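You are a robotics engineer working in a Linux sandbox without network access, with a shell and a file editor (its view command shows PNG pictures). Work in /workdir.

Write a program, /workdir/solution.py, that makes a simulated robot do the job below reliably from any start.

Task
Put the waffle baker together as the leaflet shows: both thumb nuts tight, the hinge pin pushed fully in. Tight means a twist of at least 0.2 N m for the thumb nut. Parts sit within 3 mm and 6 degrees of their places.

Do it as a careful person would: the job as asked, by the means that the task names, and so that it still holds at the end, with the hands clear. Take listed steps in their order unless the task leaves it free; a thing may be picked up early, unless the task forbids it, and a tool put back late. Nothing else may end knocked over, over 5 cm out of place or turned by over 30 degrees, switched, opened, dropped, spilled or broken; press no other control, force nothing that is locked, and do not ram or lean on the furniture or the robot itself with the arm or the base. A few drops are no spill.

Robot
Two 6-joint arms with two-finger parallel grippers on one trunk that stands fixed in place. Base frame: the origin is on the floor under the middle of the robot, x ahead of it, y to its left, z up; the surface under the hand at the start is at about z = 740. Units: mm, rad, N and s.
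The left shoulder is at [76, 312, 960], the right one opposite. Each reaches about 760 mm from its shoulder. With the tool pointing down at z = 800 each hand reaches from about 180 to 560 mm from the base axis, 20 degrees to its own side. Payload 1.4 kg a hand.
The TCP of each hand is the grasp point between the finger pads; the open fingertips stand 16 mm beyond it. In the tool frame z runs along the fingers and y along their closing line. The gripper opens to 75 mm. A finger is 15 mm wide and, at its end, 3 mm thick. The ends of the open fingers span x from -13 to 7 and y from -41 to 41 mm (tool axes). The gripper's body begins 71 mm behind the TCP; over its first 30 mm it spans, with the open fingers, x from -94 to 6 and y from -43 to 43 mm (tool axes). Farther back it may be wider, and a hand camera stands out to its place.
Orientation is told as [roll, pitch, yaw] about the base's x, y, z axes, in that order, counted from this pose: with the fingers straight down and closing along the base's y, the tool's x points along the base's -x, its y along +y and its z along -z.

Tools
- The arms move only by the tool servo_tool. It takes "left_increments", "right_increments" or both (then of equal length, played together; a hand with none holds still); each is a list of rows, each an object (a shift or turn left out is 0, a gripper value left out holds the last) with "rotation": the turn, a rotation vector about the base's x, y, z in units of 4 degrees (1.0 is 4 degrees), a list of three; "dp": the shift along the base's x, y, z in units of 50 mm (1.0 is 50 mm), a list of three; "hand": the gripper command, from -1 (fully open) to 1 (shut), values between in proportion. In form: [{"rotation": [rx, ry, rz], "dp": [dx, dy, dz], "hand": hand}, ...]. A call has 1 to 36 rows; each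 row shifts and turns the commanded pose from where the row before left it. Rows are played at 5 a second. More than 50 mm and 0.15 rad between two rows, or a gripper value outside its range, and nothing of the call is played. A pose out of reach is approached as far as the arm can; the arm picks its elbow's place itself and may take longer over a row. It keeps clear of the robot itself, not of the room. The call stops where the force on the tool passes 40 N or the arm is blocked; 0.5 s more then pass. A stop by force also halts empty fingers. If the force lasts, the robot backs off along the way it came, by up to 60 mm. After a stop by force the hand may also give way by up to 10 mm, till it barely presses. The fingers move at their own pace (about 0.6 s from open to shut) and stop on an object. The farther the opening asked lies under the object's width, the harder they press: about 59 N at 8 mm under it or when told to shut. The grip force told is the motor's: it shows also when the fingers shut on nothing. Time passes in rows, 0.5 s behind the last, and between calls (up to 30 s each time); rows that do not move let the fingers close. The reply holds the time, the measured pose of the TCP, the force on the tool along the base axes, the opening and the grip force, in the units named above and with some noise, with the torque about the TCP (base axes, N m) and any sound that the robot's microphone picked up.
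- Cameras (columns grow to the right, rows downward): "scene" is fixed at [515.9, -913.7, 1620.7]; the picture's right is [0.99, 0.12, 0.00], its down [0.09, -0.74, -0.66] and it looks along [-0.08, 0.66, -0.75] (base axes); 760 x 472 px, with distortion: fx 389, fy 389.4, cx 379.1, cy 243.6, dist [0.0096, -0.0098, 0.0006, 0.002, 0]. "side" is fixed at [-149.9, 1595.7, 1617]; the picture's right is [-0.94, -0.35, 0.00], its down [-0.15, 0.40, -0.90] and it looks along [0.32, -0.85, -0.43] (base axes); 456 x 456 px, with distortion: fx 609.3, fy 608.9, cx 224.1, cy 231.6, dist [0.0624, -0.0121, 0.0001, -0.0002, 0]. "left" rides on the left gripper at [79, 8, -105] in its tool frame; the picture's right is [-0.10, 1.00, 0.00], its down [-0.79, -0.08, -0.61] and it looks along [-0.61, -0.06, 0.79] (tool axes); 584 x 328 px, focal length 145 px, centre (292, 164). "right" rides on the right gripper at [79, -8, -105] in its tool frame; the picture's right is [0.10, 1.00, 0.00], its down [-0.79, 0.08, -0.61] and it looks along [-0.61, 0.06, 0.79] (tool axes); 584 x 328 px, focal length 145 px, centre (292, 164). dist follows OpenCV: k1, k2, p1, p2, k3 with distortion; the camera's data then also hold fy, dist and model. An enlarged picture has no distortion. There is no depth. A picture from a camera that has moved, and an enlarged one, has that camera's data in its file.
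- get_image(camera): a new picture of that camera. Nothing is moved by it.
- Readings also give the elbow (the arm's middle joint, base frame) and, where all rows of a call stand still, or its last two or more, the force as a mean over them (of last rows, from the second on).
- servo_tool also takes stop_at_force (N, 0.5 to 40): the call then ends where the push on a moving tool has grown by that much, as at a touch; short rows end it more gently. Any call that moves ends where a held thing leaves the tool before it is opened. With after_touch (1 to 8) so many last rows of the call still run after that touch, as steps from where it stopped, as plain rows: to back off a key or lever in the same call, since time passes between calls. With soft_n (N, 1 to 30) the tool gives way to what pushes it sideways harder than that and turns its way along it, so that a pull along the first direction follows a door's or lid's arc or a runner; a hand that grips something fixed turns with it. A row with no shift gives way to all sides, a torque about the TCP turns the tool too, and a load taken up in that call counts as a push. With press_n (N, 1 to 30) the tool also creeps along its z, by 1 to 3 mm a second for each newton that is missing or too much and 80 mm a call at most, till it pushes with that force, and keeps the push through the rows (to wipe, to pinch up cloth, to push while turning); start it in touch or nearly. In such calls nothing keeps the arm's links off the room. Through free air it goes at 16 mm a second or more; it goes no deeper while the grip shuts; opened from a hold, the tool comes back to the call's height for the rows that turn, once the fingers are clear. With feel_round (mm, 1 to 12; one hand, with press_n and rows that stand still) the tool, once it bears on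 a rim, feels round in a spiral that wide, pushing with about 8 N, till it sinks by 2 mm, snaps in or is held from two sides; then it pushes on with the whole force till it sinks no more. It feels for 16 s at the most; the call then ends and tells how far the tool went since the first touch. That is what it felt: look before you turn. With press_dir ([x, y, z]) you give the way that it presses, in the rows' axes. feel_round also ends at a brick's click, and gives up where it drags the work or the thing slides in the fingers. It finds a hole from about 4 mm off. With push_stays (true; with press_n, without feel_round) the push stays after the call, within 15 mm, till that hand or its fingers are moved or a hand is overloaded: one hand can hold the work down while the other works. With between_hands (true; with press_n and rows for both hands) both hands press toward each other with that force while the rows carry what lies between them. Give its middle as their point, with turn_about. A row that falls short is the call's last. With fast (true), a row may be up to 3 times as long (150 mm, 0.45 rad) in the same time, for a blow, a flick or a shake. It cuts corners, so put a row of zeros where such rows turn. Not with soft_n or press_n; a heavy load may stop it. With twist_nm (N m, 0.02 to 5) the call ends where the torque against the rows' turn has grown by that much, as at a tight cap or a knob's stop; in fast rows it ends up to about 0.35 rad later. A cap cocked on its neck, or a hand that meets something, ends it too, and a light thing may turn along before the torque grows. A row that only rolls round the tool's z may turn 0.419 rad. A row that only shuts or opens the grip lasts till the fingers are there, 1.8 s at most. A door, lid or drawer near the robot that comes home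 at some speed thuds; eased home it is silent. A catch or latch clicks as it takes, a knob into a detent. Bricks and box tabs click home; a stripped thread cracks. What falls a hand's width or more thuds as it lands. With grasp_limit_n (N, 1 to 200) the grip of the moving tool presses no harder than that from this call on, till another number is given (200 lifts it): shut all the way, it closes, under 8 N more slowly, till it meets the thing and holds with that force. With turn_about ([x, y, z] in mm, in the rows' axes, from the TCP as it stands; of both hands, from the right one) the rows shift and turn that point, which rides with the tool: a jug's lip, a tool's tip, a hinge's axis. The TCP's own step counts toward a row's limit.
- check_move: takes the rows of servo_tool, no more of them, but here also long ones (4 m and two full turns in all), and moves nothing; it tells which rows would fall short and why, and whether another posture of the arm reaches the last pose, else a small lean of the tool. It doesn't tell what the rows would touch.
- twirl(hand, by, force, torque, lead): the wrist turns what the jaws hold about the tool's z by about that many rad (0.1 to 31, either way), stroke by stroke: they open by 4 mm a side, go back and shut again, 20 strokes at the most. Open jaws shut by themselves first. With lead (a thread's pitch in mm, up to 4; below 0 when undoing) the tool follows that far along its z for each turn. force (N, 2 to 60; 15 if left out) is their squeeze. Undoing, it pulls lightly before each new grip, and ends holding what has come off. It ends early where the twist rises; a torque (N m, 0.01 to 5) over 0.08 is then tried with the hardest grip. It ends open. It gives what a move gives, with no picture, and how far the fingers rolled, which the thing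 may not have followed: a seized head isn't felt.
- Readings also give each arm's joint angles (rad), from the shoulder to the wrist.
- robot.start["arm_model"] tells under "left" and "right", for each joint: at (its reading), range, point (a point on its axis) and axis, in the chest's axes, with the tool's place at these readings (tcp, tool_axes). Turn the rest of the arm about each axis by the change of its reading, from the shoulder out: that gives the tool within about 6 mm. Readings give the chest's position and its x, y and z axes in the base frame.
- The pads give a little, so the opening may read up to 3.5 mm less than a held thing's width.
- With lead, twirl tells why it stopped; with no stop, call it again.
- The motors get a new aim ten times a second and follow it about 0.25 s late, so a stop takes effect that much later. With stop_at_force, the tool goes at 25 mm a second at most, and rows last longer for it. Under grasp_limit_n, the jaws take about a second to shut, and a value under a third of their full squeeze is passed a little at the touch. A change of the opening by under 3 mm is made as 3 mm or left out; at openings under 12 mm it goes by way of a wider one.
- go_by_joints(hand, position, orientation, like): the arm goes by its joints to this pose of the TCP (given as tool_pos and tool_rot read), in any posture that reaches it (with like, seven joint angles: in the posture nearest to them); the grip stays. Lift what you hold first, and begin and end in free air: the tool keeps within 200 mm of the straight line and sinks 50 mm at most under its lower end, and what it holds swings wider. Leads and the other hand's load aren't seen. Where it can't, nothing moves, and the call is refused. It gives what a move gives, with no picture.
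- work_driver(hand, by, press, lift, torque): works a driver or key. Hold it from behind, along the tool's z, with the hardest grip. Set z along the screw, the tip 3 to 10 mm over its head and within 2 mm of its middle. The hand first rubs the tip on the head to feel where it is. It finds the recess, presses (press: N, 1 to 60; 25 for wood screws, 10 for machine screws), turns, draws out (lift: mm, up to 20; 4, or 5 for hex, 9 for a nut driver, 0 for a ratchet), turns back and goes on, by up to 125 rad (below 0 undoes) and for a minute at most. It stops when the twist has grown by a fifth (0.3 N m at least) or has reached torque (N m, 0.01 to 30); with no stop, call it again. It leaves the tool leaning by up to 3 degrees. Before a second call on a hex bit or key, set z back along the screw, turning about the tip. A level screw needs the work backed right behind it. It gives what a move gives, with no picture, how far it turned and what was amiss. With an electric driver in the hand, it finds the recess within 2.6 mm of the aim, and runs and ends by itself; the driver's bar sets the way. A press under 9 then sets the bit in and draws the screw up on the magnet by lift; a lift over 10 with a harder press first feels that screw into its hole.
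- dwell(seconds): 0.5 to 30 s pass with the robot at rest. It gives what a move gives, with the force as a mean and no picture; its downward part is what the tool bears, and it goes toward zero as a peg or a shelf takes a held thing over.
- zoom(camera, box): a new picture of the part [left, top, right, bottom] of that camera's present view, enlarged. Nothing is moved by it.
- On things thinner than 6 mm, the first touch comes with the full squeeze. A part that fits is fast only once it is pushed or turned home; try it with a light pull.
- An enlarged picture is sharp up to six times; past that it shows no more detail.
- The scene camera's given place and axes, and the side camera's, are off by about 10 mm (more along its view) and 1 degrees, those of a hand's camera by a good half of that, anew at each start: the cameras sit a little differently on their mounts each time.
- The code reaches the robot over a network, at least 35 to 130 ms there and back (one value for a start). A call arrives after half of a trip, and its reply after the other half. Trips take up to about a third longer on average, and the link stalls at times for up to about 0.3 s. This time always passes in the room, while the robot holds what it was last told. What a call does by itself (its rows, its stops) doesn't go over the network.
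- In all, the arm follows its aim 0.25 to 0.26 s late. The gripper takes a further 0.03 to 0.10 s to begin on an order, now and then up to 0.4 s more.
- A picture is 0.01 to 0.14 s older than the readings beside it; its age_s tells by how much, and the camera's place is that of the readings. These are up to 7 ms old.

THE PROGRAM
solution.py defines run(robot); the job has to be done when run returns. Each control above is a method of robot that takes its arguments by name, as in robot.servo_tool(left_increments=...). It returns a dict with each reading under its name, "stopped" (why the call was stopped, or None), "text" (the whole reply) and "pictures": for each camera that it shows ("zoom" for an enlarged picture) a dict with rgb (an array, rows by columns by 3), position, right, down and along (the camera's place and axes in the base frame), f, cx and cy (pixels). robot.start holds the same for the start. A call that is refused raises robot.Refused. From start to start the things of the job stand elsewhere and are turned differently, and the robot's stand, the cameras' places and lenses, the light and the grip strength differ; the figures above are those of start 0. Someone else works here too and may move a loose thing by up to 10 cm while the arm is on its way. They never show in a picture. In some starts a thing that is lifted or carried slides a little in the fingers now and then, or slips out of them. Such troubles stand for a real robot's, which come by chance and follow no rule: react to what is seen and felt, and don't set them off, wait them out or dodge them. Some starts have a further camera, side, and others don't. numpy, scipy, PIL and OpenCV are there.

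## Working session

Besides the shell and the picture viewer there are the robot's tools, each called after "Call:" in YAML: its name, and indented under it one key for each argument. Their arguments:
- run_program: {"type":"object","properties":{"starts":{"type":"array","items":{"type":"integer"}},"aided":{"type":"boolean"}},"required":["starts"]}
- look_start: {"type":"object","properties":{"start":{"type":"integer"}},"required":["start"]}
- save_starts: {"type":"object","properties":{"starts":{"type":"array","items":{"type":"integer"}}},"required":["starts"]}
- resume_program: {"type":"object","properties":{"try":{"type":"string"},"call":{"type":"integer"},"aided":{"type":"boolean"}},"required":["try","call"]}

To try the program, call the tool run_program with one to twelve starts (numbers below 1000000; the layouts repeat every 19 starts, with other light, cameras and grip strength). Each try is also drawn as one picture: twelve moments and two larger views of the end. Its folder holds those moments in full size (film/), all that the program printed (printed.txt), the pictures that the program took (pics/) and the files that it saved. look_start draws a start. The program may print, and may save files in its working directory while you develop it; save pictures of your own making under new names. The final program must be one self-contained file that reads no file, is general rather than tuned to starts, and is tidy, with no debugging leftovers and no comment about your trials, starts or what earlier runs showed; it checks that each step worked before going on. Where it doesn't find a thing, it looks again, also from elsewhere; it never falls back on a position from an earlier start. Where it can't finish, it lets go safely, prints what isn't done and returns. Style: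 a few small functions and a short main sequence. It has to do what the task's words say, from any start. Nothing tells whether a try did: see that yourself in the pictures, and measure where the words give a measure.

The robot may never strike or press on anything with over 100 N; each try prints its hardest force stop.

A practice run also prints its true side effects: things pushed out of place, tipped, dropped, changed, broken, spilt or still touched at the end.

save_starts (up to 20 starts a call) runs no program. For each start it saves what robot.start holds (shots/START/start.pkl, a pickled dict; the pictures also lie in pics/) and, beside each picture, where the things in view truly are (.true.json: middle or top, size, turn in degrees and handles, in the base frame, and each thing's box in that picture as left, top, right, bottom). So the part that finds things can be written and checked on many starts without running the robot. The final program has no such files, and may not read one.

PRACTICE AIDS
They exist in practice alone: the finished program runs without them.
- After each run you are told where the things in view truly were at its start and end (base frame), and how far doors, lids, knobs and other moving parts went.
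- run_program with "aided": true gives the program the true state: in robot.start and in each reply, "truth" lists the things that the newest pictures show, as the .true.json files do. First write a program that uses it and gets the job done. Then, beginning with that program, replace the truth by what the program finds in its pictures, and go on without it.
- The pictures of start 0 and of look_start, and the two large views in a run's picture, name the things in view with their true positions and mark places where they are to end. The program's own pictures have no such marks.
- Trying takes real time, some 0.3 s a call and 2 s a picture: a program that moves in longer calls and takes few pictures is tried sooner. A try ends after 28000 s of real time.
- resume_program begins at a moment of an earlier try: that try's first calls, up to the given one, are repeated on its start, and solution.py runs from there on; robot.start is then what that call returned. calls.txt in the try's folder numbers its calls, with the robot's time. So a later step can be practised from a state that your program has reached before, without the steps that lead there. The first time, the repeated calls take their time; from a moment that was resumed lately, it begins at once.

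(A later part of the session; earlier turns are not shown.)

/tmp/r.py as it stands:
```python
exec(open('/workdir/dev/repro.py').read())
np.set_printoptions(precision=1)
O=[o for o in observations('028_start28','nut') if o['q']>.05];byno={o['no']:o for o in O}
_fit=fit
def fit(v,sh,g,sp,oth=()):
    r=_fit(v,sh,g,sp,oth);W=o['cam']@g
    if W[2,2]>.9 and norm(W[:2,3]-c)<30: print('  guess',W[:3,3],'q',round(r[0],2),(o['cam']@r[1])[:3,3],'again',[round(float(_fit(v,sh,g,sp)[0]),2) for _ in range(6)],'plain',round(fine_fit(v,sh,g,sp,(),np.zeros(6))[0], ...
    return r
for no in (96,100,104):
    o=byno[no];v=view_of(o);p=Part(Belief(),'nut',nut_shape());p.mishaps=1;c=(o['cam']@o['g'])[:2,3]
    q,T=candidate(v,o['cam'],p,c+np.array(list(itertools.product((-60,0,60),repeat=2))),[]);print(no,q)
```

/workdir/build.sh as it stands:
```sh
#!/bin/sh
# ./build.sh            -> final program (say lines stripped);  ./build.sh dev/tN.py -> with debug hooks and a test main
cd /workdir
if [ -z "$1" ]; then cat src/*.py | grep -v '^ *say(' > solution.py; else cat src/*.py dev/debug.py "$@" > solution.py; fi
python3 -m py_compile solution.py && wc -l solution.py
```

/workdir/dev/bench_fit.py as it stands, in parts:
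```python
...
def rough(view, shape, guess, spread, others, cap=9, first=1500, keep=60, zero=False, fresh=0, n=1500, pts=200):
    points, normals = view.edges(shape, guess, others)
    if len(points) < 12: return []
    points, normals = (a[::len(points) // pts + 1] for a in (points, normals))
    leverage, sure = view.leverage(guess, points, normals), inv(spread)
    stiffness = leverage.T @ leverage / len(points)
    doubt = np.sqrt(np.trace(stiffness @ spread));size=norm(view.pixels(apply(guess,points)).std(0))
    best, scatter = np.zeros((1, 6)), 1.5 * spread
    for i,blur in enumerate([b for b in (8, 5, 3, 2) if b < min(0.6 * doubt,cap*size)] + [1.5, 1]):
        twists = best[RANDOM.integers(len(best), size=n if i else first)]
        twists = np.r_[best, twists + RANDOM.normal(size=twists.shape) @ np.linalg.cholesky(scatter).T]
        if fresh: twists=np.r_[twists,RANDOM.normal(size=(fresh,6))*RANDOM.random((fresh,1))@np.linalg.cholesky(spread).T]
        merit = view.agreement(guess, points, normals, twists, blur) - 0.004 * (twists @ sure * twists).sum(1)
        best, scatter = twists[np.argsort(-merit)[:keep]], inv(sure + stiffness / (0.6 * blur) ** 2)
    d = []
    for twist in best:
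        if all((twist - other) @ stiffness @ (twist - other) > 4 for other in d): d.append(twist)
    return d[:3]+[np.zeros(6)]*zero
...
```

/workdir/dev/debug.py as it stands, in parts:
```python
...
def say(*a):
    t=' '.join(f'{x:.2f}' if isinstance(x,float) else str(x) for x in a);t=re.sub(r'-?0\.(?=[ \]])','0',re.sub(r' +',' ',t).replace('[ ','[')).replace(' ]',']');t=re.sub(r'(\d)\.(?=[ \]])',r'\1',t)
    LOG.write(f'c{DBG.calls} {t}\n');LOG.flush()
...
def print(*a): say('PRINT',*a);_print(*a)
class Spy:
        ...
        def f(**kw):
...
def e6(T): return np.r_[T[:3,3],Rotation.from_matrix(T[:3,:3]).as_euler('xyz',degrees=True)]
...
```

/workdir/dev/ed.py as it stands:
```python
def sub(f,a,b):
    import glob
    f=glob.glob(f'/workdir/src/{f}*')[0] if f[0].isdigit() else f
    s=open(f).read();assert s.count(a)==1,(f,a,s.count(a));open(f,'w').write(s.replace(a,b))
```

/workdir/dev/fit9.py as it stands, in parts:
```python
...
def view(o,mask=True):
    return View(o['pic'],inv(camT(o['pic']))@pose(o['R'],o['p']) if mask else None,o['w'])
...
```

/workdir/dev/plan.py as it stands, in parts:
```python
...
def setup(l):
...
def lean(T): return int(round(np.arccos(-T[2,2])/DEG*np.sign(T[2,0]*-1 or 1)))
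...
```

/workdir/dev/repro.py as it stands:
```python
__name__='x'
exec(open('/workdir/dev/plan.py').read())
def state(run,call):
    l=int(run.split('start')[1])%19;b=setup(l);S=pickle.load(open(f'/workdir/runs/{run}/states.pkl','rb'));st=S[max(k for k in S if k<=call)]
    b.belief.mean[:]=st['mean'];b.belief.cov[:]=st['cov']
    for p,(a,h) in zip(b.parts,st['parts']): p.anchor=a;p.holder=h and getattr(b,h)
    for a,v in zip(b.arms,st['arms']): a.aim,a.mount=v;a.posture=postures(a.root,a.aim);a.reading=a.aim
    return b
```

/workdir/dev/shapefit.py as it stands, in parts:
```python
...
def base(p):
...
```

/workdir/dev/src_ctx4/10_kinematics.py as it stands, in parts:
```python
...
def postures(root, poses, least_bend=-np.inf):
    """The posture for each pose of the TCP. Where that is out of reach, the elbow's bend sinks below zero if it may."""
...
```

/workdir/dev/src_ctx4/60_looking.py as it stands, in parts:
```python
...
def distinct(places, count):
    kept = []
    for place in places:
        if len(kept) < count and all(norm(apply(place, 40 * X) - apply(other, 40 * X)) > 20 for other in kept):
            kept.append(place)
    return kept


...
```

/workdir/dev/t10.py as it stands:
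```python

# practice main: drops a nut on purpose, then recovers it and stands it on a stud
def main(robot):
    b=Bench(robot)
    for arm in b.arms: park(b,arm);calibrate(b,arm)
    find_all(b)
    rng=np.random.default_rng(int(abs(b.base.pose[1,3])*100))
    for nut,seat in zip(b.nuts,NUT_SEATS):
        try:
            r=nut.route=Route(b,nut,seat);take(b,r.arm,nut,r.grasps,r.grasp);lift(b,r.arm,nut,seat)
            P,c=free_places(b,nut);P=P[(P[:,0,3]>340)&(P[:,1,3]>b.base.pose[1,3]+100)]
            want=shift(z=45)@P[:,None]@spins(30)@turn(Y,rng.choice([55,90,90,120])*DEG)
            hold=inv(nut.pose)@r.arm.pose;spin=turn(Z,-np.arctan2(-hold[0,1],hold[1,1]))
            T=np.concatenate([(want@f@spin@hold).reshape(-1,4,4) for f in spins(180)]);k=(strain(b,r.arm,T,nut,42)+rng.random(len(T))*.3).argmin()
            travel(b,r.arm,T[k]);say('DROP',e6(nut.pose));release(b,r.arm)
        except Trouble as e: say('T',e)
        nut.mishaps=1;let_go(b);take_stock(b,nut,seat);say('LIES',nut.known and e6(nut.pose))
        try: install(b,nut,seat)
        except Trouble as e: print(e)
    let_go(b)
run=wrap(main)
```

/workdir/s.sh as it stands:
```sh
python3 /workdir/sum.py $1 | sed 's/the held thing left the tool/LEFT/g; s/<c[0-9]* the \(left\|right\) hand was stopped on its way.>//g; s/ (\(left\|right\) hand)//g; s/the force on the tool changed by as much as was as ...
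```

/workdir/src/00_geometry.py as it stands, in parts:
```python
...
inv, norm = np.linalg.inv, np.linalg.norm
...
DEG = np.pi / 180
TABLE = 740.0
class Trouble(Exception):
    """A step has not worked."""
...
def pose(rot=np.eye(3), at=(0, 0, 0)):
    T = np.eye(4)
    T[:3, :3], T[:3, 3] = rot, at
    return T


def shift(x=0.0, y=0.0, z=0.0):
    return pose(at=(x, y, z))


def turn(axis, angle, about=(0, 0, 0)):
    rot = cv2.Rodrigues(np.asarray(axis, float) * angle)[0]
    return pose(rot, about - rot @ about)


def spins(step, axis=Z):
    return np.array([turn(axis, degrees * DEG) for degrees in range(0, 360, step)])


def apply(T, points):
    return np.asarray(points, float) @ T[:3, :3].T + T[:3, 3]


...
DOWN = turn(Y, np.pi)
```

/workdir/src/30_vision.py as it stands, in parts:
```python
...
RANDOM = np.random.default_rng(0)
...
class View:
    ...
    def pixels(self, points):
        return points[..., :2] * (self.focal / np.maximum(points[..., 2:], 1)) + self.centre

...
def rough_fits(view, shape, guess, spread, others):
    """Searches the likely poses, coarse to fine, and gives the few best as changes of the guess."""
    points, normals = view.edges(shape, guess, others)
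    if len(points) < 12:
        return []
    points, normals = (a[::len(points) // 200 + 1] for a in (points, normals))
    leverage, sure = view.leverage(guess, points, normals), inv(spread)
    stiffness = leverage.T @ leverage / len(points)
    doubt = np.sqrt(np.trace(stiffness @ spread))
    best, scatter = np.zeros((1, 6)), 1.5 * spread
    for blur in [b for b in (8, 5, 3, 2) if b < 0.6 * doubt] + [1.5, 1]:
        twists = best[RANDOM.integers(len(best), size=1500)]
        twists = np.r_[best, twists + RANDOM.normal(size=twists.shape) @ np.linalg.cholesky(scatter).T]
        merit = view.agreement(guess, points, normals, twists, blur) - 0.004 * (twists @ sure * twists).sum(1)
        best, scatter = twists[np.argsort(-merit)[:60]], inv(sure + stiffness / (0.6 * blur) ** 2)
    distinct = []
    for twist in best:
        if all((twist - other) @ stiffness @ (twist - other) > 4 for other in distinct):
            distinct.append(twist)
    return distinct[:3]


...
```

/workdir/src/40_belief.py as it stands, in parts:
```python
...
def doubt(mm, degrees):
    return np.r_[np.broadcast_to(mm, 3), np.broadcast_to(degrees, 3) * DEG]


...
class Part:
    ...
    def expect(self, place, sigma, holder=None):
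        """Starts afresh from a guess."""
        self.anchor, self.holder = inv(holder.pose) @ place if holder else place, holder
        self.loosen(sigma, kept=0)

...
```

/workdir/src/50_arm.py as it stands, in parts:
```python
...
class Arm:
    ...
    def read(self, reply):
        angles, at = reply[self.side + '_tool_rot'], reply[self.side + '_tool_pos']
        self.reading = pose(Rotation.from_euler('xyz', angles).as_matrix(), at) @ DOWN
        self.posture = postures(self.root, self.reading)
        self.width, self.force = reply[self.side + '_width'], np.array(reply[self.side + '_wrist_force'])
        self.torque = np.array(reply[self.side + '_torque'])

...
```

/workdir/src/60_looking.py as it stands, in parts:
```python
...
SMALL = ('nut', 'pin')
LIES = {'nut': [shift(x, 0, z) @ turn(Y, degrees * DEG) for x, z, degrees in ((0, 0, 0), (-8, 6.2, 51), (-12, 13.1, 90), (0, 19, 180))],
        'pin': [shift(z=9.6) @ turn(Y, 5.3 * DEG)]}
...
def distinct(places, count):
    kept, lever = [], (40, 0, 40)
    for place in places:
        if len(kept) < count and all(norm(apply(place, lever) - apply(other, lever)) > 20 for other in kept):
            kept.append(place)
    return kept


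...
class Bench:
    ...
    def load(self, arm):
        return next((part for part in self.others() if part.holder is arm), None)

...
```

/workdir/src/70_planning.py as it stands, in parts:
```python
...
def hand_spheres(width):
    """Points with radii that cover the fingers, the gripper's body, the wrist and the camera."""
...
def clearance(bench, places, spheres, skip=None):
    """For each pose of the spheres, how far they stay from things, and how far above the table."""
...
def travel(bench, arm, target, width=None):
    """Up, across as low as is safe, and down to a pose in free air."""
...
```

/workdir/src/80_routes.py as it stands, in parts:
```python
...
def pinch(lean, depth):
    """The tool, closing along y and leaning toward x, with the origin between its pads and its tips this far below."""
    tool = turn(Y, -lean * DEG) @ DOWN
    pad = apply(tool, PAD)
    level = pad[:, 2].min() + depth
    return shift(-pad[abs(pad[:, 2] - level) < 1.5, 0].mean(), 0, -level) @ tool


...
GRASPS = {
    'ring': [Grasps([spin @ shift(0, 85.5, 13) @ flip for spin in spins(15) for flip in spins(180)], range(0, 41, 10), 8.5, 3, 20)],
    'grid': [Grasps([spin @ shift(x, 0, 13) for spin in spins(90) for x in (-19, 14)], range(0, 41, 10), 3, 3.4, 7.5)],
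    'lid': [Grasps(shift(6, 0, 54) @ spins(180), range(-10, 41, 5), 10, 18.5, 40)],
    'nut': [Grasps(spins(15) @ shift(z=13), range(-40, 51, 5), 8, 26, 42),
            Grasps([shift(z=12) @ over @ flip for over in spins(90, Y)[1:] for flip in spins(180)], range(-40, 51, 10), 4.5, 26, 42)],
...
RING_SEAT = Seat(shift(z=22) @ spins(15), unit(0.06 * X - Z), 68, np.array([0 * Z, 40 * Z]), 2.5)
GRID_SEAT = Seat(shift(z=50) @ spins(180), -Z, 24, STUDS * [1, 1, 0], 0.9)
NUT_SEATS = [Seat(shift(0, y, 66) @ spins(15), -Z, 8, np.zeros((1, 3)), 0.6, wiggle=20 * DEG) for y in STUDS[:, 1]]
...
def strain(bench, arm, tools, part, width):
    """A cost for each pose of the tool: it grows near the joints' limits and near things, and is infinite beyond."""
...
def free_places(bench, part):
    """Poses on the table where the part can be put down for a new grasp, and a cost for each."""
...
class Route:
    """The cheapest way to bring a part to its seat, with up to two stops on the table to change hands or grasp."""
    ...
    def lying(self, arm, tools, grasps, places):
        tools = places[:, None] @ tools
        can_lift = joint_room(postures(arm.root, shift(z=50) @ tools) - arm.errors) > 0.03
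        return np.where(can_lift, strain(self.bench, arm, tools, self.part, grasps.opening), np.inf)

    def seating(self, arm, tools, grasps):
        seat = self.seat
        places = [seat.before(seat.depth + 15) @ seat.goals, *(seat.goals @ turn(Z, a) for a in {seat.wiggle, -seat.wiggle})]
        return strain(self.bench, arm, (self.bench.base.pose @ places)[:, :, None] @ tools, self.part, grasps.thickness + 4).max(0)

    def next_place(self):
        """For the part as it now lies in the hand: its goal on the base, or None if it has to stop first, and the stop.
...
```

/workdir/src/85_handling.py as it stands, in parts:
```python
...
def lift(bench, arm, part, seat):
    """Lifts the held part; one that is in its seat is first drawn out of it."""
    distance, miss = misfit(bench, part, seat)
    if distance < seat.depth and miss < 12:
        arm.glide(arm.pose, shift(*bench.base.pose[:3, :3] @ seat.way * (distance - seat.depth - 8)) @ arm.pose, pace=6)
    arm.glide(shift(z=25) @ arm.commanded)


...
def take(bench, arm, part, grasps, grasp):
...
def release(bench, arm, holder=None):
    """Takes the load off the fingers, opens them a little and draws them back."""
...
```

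```bash
cd /workdir && python3 - <<'EOF'
exec(open('/workdir/dev/ed.py').read())
sub('30',"""    doubt = np.sqrt(np.trace(stiffness @ spread))
    best, scatter = np.zeros((1, 6)), 1.5 * spread
    for blur in [b for b in (8, 5, 3, 2) if b < 0.6 * doubt] + [1.5, 1]:
        twists = best[RANDOM.integers(len(best), size=1500)]
        twists = np.r_[best, twists + RANDOM.normal(size=twists.shape) @ np.linalg.cholesky(scatter).T]
""","""    coarsest = min(0.6 * np.sqrt(np.trace(stiffness @ spread)), 0.12 * norm(view.pixels(apply(guess, points)).std(0)))
    best, scatter = np.zeros((1, 6)), 1.5 * spread
    for blur in [blur for blur in (8, 5, 3, 2) if blur < coarsest] + [1.5, 1]:
        near, anywhere = (RANDOM.normal(size=(1500, 6)) @ np.linalg.cholesky(cov).T for cov in (scatter, spread))
        twists = np.r_[best, RANDOM.choice(best, 1500) + near, anywhere * RANDOM.uniform(0, 1.2, (1500, 1))]
""")
sub('30',"len(points) // 200 + 1] for a in (points, normals))","len(points) // 150 + 1] for a in (points, normals))")
sub('30',"""    distinct = []
    for twist in best:
        if all((twist - other) @ stiffness @ (twist - other) > 4 for other in distinct):
            distinct.append(twist)
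    return distinct[:3]
""","""    kept = []
    for twist in best:
        if all((twist - other) @ stiffness @ (twist - other) > 4 for other in kept):
            kept.append(twist)
    return kept[:3] + [np.zeros(6)]
""")
EOF
python3 /tmp/r.py | grep -v guess
cat > /tmp/r2.py <<'EOF'
exec(open('/workdir/dev/repro.py').read())
b=setup(8);nut=b.nuts[0];a=b.left
for p,seat in zip([b.ring,b.grid],[RING_SEAT,GRID_SEAT]): p.expect(b.base.pose@seat.goals[0],doubt(1,1),b.base)
for depth in (2.5,4.5):
  for ln in range(-50,51,10):
    g=shift(z=12)@DOWN@pinch(ln,depth);s=''
    for k in (3,2):
        T=(shift(420,330,TABLE)@spins(30)@LIES['nut'][k])[:,None]@spins(180)@g;T=T[T[...,2,2]<0]
        c=strain(b,a,T,nut,42);s+=f' | {k}: cost {c.min():.1f} n{(c<9).sum()} above {clearance(b,T,hand_spheres(42),nut)[1].max():.1f}' if len(T) else ''
    print(depth,ln,s)
EOF
python3 /tmp/r2.py
```

```text
96 0.5872946685709634
100 0.5919474580528888
104 0.5556451918621336
2.5 -50  | 3: cost inf n0 above -11.3 | 2: cost inf n0 above -34.6
2.5 -40 
2.5 -30 
2.5 -20  | 3: cost 0.0 n18 above 7.7 | 2: cost inf n0 above -56.2
2.5 -10  | 3: cost 0.0 n18 above 7.1 | 2: cost inf n0 above -77.4
2.5 0  | 3: cost 0.0 n16 above 4.5 | 2: cost inf n0 above -82.1
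2.5 10  | 3: cost 0.0 n16 above 4.5 | 2: cost inf n0 above -69.2
2.5 20  | 3: cost 0.0 n14 above 4.5 | 2: cost inf n0 above -54.9
2.5 30  | 3: cost 0.0 n14 above 4.5 | 2: cost inf n0 above -37.5
2.5 40  | 3: cost 0.0 n14 above 4.5 | 2: cost inf n0 above -18.2
2.5 50  | 3: cost 0.0 n10 above 3.3 | 2: cost 0.3 n6 above 2.0
4.5 -50  | 3: cost inf n0 above -13.3 | 2: cost inf n0 above -23.5
4.5 -40  | 3: cost 0.1 n12 above 5.6 | 2: cost inf n0 above -4.2
4.5 -30  | 3: cost 0.0 n16 above 6.3 | 2: cost inf n0 above -30.2
4.5 -20  | 3: cost 0.0 n18 above 5.7 | 2: cost inf n0 above -54.8
4.5 -10  | 3: cost 0.0 n18 above 5.1 | 2: cost inf n0 above -77.0
4.5 0  | 3: cost 0.0 n16 above 2.5 | 2: cost inf n0 above -80.8
4.5 10  | 3: cost 0.0 n16 above 2.5 | 2: cost inf n0 above -67.2
4.5 20  | 3: cost 0.0 n14 above 2.5 | 2: cost inf n0 above -53.6
4.5 30  | 3: cost 0.0 n14 above 2.5 | 2: cost inf n0 above -36.6
4.5 40  | 3: cost 0.0 n14 above 2.5 | 2: cost inf n0 above -17.8
4.5 50  | 3: cost 0.0 n10 above 1.3 | 2: cost 0.3 n6 above 1.7/workdir/src/80_routes.py:14: RuntimeWarning: Mean of empty slice.
  return shift(-pad[abs(pad[:, 2] - level) < 1.5, 0].mean(), 0, -level) @ tool
numpy/_core/_methods.py:144: RuntimeWarning: invalid value encountered in scalar divide
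  ret = ret.dtype.type(ret / rcount)
```

```bash
cd /workdir && cat > /tmp/r2.py <<'EOF'
exec(open('/workdir/dev/repro.py').read())
b=setup(8);nut=b.nuts[0]
for p,seat in zip([b.ring,b.grid],[RING_SEAT,GRID_SEAT]): p.expect(b.base.pose@seat.goals[0],doubt(1,1),b.base)
g=shift(z=12)@DOWN@pinch(50,4.5)
for xy in ((280,250),(420,330),(330,100),(520,330),(620,300)):
    print(xy,[[int(k*30) for k in np.flatnonzero(strain(b,a,shift(*xy,TABLE)@spins(30)@LIES['nut'][3]@g,nut,42)<2)] for a in b.arms],
      [[int(k*30) for k in np.flatnonzero(strain(b,a,(shift(*xy,TABLE)@spins(30)@LIES['nut'][2])[:,None]@spins(180)@g,nut,42).min(1)<2)] for a in b.arms])
EOF
python3 /tmp/r2.py
```

```text
(280, 250) [[60, 270, 300], [60, 90, 120]] [[90, 120, 180, 210, 240, 270], []]
(420, 330) [[0, 30, 60, 300], []] [[60, 240, 270, 300], []]
(330, 100) [[30, 240, 270, 300, 330], [30, 60, 90, 330]] [[60, 90, 270], []]
(520, 330) [[0, 30, 300, 330], []] [[60, 90], []]
(620, 300) [[0, 30, 330], []] [[300], []]
```

```bash
cd /workdir && python3 - <<'EOF'
exec(open('/workdir/dev/ed.py').read())
sub('60',"LIES = {'nut': [shift(x, 0, z) @ turn(Y, degrees * DEG) for x, z, degrees in ((0, 0, 0), (-8, 6.2, 51), (-12, 13.1, 90), (0, 19, 180))],",
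"""# A nut stands upright or, after a fall, leans on its boss and its rim, lies on its side or stands on its head.
LIES = {'nut': [shift(), shift(-8, 0, 6.2) @ turn(Y, 51 * DEG), shift(-12, 0, 13.1) @ turn(Y, 90 * DEG),
                shift(z=19) @ turn(Z, 210 * DEG) @ DOWN],""")
EOF
cat > /tmp/r2.py <<'EOF'
exec(open('/workdir/dev/repro.py').read())
b=setup(8);nut=b.nuts[0]
for p,seat in zip([b.ring,b.grid],[RING_SEAT,GRID_SEAT]): p.expect(b.base.pose@seat.goals[0],doubt(1,1),b.base)
for k,xy in [(3,(420,330)),(3,(280,250)),(3,(640,300))]:
    nut.expect(shift(*xy,TABLE)@LIES['nut'][k],doubt(1,1));s='';t0=time.time()
    for _ in range(4):
        try: r=Route(b,nut,NUT_SEATS[0])
        except Trouble: s+='FAIL';break
        a=r.arm;a.posture=postures(a.root,nut.pose@r.grasp);c=r.lying(a,r.grasp[None],r.grasps,nut.pose[None])[0,0]
        goal,stop=r.next_place();s+=f"{a.side[0].upper()}{e6(a.pose@DOWN)[3:]}({c:.1f})"
        if goal is None: s+=f'>{e6(stop)}({r.lying(a,r.grasp[None],r.grasps,stop[None])[0,0]:.1f})> ';nut.expect(stop,doubt(1,1))
        else: s+=f'seat{lean(r.grasp)}({r.seating(a,r.grasp[None],r.grasps).min():.1f})';break
    print(k,xy,s,f'{time.time()-t0:.0f}s',flush=True)
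EOF
python3 /tmp/r2.py
python3 - <<'EOF'
s=open('/workdir/dev/t10.py').read()
a=s.index("            r=nut.route");b=s.index("        except Trouble as e: say")
s=s[:a]+'''            r=nut.route=Route(b,nut,seat);G=GRASPS['nut'][0];ok=np.array([abs(np.arccos(-t[2,2])/DEG-45)<6 and t[2,0]<0 for t in G.tools])
            C=np.array([r.lying(a,G.tools[ok],G,nut.pose[None])[0] for a in b.arms]);r.arm=b.arms[C.min(1).argmin()];r.grasp=G.tools[ok][C.min(0).argmin()]
            if C.min()>3: raise Trouble('no test grasp')
            take(b,r.arm,nut,G,r.grasp);lift(b,r.arm,nut,seat)
            P,c=free_places(b,nut);P=P[(P[:,0,3]>340)&(P[:,1,3]>b.base.pose[1,3]+100)]
            want=shift(z=30)@P[:,None]@spins(30)@turn(Y,rng.choice([55,85,85,110])*DEG)
            hold=inv(nut.pose)@r.arm.pose;spin=turn(Z,-np.arctan2(-hold[0,1],hold[1,1]))
            T=np.concatenate([(want@f@spin@hold).reshape(-1,4,4) for f in spins(180)]);C=strain(b,r.arm,T,nut,42)+rng.random(len(T))*.3
            if C.min()>3: raise Trouble('no test pose')
            travel(b,r.arm,T[C.argmin()]);say('DROP',e6(nut.pose));release(b,r.arm)
'''+s[b:]
open('/workdir/dev/t10.py','w').write(s)
EOF
./build.sh dev/t10.py; python3 -c "
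exec(open('/workdir/dev/load.py').read())
print(pinch(45,8)[2,0])"
```

```text
3 (420, 330) L[0, -50, 30](0.1)>[320, 268, 753, -90, 90, 0](0.0)> L[0, 40, 90](0.1)seat50(0.0) 27s
3 (280, 250) L[0, 10, 30](0.0)>[420, 280, 759, 180, 0, 30](0.1)> L[0, -50, 30](0.1)>[320, 268, 753, -90, 90, 0](0.0)> L[0, 40, 90](0.1)seat50(0.0) 39s
3 (640, 300) L[0, -50, 30](0.0)>[420, 292, 753, 90, 90, 0](0.0)> L[0, 20, -90](0.0)seat70(0.3) 26s
1486 solution.py
-0.7071067811865476<sys>:0: UserWarning: Gimbal lock detected. Setting third angle to zero since it is not possible to uniquely determine all angles.
```

Call:
run_program:
  starts: [25,27,28,31,35,23]
  aided: true

```text
start 25: the program ran to its end; ended at 334 s after 211 calls; force stops 0; side effects: none; picture: runs/029_start25/film.png
truly, at the start (base frame, mm): waffle baker base middle [521.0, -85.0, 784.0], turned -94.0 degrees; drip ring middle [487.0, 142.0, 750.0], turned -93.0 degrees; waffle grid middle [421.0, -554.0, 749.0], turned 160.0 degrees; waffle baker lid middle [437.0, -314.0, 770.0], turned 89.0 degrees; hinge pin middle [407.0, 357.0, 747.0], turned -102.0 degrees; thumb nut middle [283.0, 258.0, 749.0], turned 17.0 degrees; thumb nut middle [580.0, 275.0, 749.0], turned -72.0 degrees; small parts board middle [473.0, 337.0, 748.0], turned -93.0 degrees; letter l tile middle [380.0, -815.0, 775.0], turned -93.0 degrees
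truly, at the end (base frame, mm): waffle baker base middle [521.0, -85.0, 784.0], turned -94.0 degrees; drip ring middle [574.0, 144.0, 750.0], turned -93.0 degrees; waffle grid middle [421.0, -554.0, 749.0], turned 160.0 degrees; waffle baker lid middle [437.0, -314.0, 770.0], turned 89.0 degrees; hinge pin middle [407.0, 357.0, 747.0], turned -102.0 degrees; thumb nut middle [529.0, -186.0, 815.0], turned 46.0 degrees; thumb nut middle [544.0, 14.0, 815.0], turned -112.0 degrees; small parts board middle [473.0, 337.0, 748.0], turned -93.0 degrees

start 27: the program ran to its end; ended at 523 s after 321 calls; force stops 0; side effects: none; picture: runs/029_start27/film.png
truly, at the start (base frame, mm): waffle baker base middle [527.0, 68.0, 784.0], turned -95.0 degrees; drip ring middle [520.0, 316.0, 750.0], turned -96.0 degrees; waffle grid middle [577.0, -454.0, 749.0], turned -166.0 degrees; waffle baker lid middle [434.0, -173.0, 770.0], turned -76.0 degrees; hinge pin middle [436.0, 527.0, 747.0], turned -111.0 degrees; thumb nut middle [675.0, 468.0, 749.0], turned 106.0 degrees; thumb nut middle [301.0, 439.0, 749.0], turned 167.0 degrees; small parts board middle [531.0, 506.0, 748.0], turned -97.0 degrees
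truly, at the end (base frame, mm): waffle baker base middle [527.0, 69.0, 784.0], turned -95.0 degrees; drip ring middle [520.0, 316.0, 750.0], turned -96.0 degrees; waffle grid middle [577.0, -454.0, 749.0], turned -166.0 degrees; waffle baker lid middle [434.0, -173.0, 770.0], turned -76.0 degrees; hinge pin middle [436.0, 527.0, 747.0], turned -111.0 degrees; thumb nut middle [552.0, 167.0, 815.0], turned 124.0 degrees; thumb nut middle [534.0, -33.0, 815.0], turned 136.0 degrees; letter l tile middle [375.0, -639.0, 775.0], turned -97.0 degrees; letter f tile middle [444.0, -647.0, 775.0], turned -97.0 degrees; letter l tile middle [368.0, -695.0, 775.0], turned -97.0 degrees; small parts board middle [531.0, 506.0, 748.0], turned -97.0 degrees; letter h tile middle [438.0, -702.0, 775.0], turned -97.0 degrees; letter a tile middle [514.0, -655.0, 775.0], turned -97.0 degrees; tile holder middle [438.0, -702.0, 749.0], turned -97.0 degrees; letter m tile middle [362.0, -750.0, 775.0], turned -97.0 degrees; letter e tile middle [508.0, -710.0, 775.0], turned -97.0 degrees
Mishap: the nut has not gone in.
Mishap: the nut has slipped.
Mishap: the nut has slipped.
Mishap: the nut has slipped.

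start 28: the program ran to its end; ended at 407 s after 237 calls; force stops 0; side effects: none; picture: runs/029_start28/film.png
truly, at the start (base frame, mm): waffle baker base middle [507.0, -142.0, 784.0], turned -105.0 degrees; drip ring middle [511.0, 97.0, 750.0], turned -96.0 degrees; waffle grid middle [504.0, -613.0, 749.0], turned 171.0 degrees; waffle baker lid middle [418.0, -377.0, 770.0], turned -92.0 degrees; hinge pin middle [517.0, 337.0, 747.0], turned -34.0 degrees; thumb nut middle [649.0, 171.0, 749.0], turned -88.0 degrees; thumb nut middle [274.0, 53.0, 749.0], turned -130.0 degrees; small parts board middle [433.0, 320.0, 748.0], turned -91.0 degrees
truly, at the end (base frame, mm): waffle baker base middle [507.0, -142.0, 784.0], turned -105.0 degrees; drip ring middle [511.0, 97.0, 750.0], turned -96.0 degrees; waffle grid middle [504.0, -613.0, 749.0], turned 171.0 degrees; waffle baker lid middle [418.0, -377.0, 770.0], turned -92.0 degrees; hinge pin middle [517.0, 337.0, 747.0], turned -34.0 degrees; thumb nut middle [547.0, -50.0, 815.0], turned -125.0 degrees; thumb nut middle [497.0, -243.0, 815.0], turned 160.0 degrees; small parts board middle [433.0, 320.0, 748.0], turned -91.0 degrees
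Mishap: the nut has slipped.
Mishap: the left hand was stopped on its way.
Mishap: the nut is out of reach.

start 31: the program ran to its end; ended at 835 s after 299 calls; force stops 0; side effects: none; picture: runs/029_start31/film.png
truly, at the start (base frame, mm): waffle baker base middle [517.0, 33.0, 784.0], turned -95.0 degrees; drip ring middle [555.0, 295.0, 750.0], turned -91.0 degrees; waffle grid middle [551.0, -504.0, 749.0], turned 137.0 degrees; waffle baker lid middle [570.0, -242.0, 770.0], turned -72.0 degrees; hinge pin middle [587.0, 604.0, 748.0], turned -82.0 degrees; thumb nut middle [338.0, 482.0, 749.0], turned -119.0 degrees; thumb nut middle [317.0, 212.0, 749.0], turned -132.0 degrees; small parts board middle [547.0, 515.0, 748.0], turned -96.0 degrees
truly, at the end (base frame, mm): waffle baker base middle [517.0, 33.0, 784.0], turned -95.0 degrees; drip ring middle [555.0, 295.0, 750.0], turned -91.0 degrees; waffle grid middle [551.0, -504.0, 749.0], turned 137.0 degrees; waffle baker lid middle [570.0, -242.0, 770.0], turned -72.0 degrees; hinge pin middle [587.0, 604.0, 748.0], turned -82.0 degrees; thumb nut middle [411.0, 394.0, 753.0], turned 23.0 degrees; thumb nut middle [525.0, -68.0, 815.0], turned -118.0 degrees; small parts board middle [547.0, 515.0, 748.0], turned -96.0 degrees; letter l tile middle [462.0, -692.0, 775.0], turned -89.0 degrees; letter f tile middle [532.0, -691.0, 775.0], turned -89.0 degrees; letter l tile middle [463.0, -748.0, 775.0], turned -89.0 degrees; letter h tile middle [533.0, -747.0, 775.0], turned -89.0 degrees
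Mishap: the nut is not where it was.
Mishap: the nut is not where it was.
Mishap: the nut is not where it was.
Mishap: the nut is not where it was.
Mishap: the nut is not where it was.
Mishap: the nut is not where it was.
Mishap: the nut is not where it was.
Mishap: the nut is not where it was.
Mishap: the nut is not where it was.
Mishap: the nut is not where it was.
Mishap: the nut is not where it was.
Mishap: the nut is not where it was.
Mishap: the nut is not where it was.
Mishap: the nut is not where it was.
the nut could not be fitted

start 35: the program ran to its end; ended at 445 s after 342 calls; force stops 0; side effects: none; picture: runs/029_start35/film.png
truly, at the start (base frame, mm): waffle baker base middle [567.0, 96.0, 784.0], turned -90.0 degrees; drip ring middle [504.0, 326.0, 750.0], turned -88.0 degrees; waffle grid middle [575.0, -422.0, 749.0], turned -63.0 degrees; waffle baker lid middle [525.0, -146.0, 770.0], turned -83.0 degrees; hinge pin middle [331.0, 579.0, 747.0], turned 70.0 degrees; thumb nut middle [664.0, 328.0, 749.0], turned 88.0 degrees; thumb nut middle [389.0, 464.0, 757.0], turned -94.0 degrees; small parts board middle [383.0, 523.0, 748.0], turned -114.0 degrees
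truly, at the end (base frame, mm): waffle baker base middle [567.0, 96.0, 784.0], turned -90.0 degrees; drip ring middle [504.0, 326.0, 750.0], turned -88.0 degrees; waffle grid middle [575.0, -422.0, 749.0], turned -63.0 degrees; waffle baker lid middle [525.0, -146.0, 770.0], turned -83.0 degrees; hinge pin middle [331.0, 579.0, 747.0], turned 70.0 degrees; thumb nut middle [583.0, -4.0, 815.0], turned -100.0 degrees; thumb nut middle [583.0, 196.0, 815.0], turned -150.0 degrees; small parts board middle [383.0, 523.0, 748.0], turned -114.0 degrees; letter l tile middle [512.0, -638.0, 775.0], turned -88.0 degrees; letter l tile middle [514.0, -694.0, 775.0], turned -88.0 degrees; letter f tile middle [582.0, -636.0, 775.0], turned -88.0 degrees; letter h tile middle [584.0, -692.0, 775.0], turned -88.0 degrees; letter m tile middle [516.0, -750.0, 775.0], turned -88.0 degrees
solution.py:1361: UserWarning: Gimbal lock detected. Setting third angle to zero since it is not possible to uniquely determine all angles.
  carry(bench, part, seat)
Mishap: the nut has not gone in.

start 23: the program ran to its end; ended at 381 s after 244 calls; force stops 0; side effects: none; picture: runs/029_start23/film.png
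truly, at the start (base frame, mm): waffle baker base middle [534.0, 9.0, 784.0], turned -91.0 degrees; drip ring middle [386.0, 254.0, 750.0], turned -8.0 degrees; waffle grid middle [451.0, -433.0, 749.0], turned -110.0 degrees; waffle baker lid middle [415.0, -207.0, 770.0], turned -91.0 degrees; hinge pin middle [430.0, 487.0, 747.0], turned 96.0 degrees; thumb nut middle [341.0, 506.0, 749.0], turned 21.0 degrees; thumb nut middle [351.0, 383.0, 749.0], turned -165.0 degrees
truly, at the end (base frame, mm): waffle baker base middle [534.0, 9.0, 784.0], turned -91.0 degrees; drip ring middle [386.0, 254.0, 750.0], turned -8.0 degrees; waffle grid middle [451.0, -433.0, 749.0], turned -110.0 degrees; waffle baker lid middle [415.0, -207.0, 770.0], turned -91.0 degrees; hinge pin middle [430.0, 487.0, 747.0], turned 96.0 degrees; thumb nut middle [552.0, 108.0, 815.0], turned -33.0 degrees; thumb nut middle [548.0, -91.0, 815.0], turned 56.0 degrees; small parts board middle [496.0, 492.0, 748.0], turned -95.0 degrees; letter l tile middle [397.0, -704.0, 775.0], turned -92.0 degrees; letter f tile middle [467.0, -706.0, 775.0], turned -92.0 degrees; letter l tile middle [396.0, -760.0, 775.0], turned -92.0 degrees; letter a tile middle [537.0, -709.0, 775.0], turned -92.0 degrees; letter h tile middle [466.0, -762.0, 775.0], turned -92.0 degrees
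```

```bash
cd /workdir && ./s.sh 029
```

```text
029_start23: <c96 T no test pose> <c111 LIES [355.1 504.1 740 0 0 0]> | c111 NUT l i14 d0.0 p0 s(-0.1,0.2) <c185 DROP [520.4 380.8 772.5 44.4 35.6 -30.5]> <c196 LIES [518.2 385.3 740 0 0 0]> | c196 NUT l i9 d-0.1 p1 s(-0.1,0.1) [c244 cpu102 real429 pics113 clk380]
029_start25: <c54 T no test pose> <c69 LIES [578.8 281.5 740 0 0 0]> | c69 NUT l i12 d0.1 p-1 s(-0.0,0.2) <c134 row 3: LEFT> <c135 DROP [368.6 82.9 772.9 -84.5 14.4 61.5]> <c149 LIES [279.5 255.7 746.2 -1.1 51.1 -6]> | c149 NUT l | c168 NUT r i7 d0.0 p1 s(-0.0,0.0) [c211 cpu93 real386 pics91 clk333]
029_start27: <c50 T no test pose> <c64 LIES [517.3 330.1 740 0 0 0]> | c64 NUT l i8 d0.1 p-0 s(0.0,0.1) <c115 DROP [368.9 176.8 771 81.8 44.6 -35.6]> <c126 LIES [348.4 140.1 740 0 0 0]> | c126 NUT r i6 d7.5 p-0 <c166 the nut has not gone in.> | c181 NUT r <c194 the nut has slipped.> | c208 NUT r <c222 the nut has slipped.> | c237 NUT r <c248 the nut has slipped.> | c263 NUT r i12 d-2.0 p1 s(-5.8,0.2) [c321 cpu109 real529 pics139 clk522]
029_start28: <c59 T no test pose> <c74 LIES [650 162.1 740 0 0 0]> | c74 NUT l <c84 the nut has slipped.> <c85 row 1: LEFT>  <c95 the nut is out of reach.> | c103 NUT l i10 d-0.0 p2 s(0.0,0.2) <c165 T there is no room for the right hand> <c180 LIES [257.5 43.3 740 0 0 0]> | c180 NUT r i11 d0.1 p2 s(0.0,0.1) [c237 cpu112 real449 pics104 clk406]
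029_start31: <c51 DROP [421.3 380.9 771.7 35.3 45.4 135.1]> <c62 LIES [424 396.9 746.2 -1.8 51 -160]> | c62 NUT l <c64 the nut is not where it was.> | c73 NUT l <c75 the nut is not where it was.> | c84 NUT l <c86 the nut is not where it was.> | c95 NUT l <c97 the nut is not where it was.> | c106 NUT l <c108 the nut is not where it was.> | c117 NUT l <c119 the nut is not where it was.> | c128 NUT l <c130 the nut is not where it was.> | c139 NUT l <c141 the nut is not where it was.> | c150 NUT l <c152 the nut is not where it was.> | c161 NUT l <c163 the nut is not where it was.> | c172 NUT l <c174 the nut is not where it was.> | c183 NUT l <c185 the nut is not where it was.> | c194 NUT l <c196 the nut is not where it was.> | c205 NUT l <c207 the nut is not where it was.> <c207 the nut could not be fitted> <c221 DROP [372.8 184.2 774.2 -82.6 45.8 -144.6]> <c232 LIES [360.2 149.7 753.1 -0.2 90 24.2]> | c232 NUT l | c251 NUT r i8 d0.3 p1 s(0.2,0.1) [c299 cpu367 real874 pics110 clk834]
029_start35: <c47 T no test pose> <c61 LIES [323.1 380.6 740 0 0 0]> | c61 NUT l i5 d-0.0 p2 s(-0.0,0.2) <c109 DROP [372.1 280.6 770.8 -6.8 84.2 82.9]> <c120 LIES [413.8 345.7 753.1 179.8 90 -37.8]> | c120 NUT l | c140 NUT l i40 d8.7 p8 <c281 the nut has not gone in.> | c297 NUT l i8 d0.0 p0 s(-0.0,0.0) [c342 cpu124 real547 pics167 clk445]
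```

```bash
cd /workdir && wc -l src/*.py && cat build.sh
```

```text
   78 src/00_geometry.py
   47 src/10_kinematics.py
  189 src/20_shapes.py
  155 src/30_vision.py
   87 src/40_belief.py
  126 src/50_arm.py
  126 src/60_looking.py
   81 src/70_planning.py
   76 src/75_finding.py
  125 src/80_routes.py
  140 src/85_handling.py
   86 src/88_screwing.py
   71 src/90_main.py
 1387 total
#!/bin/sh
# ./build.sh            -> final program (say lines stripped);  ./build.sh dev/tN.py -> with debug hooks and a test main
cd /workdir
if [ -z "$1" ]; then cat src/*.py | grep -v '^ *say(' > solution.py; else cat src/*.py dev/debug.py "$@" > solution.py; fi
python3 -m py_compile solution.py && wc -l solution.py
```

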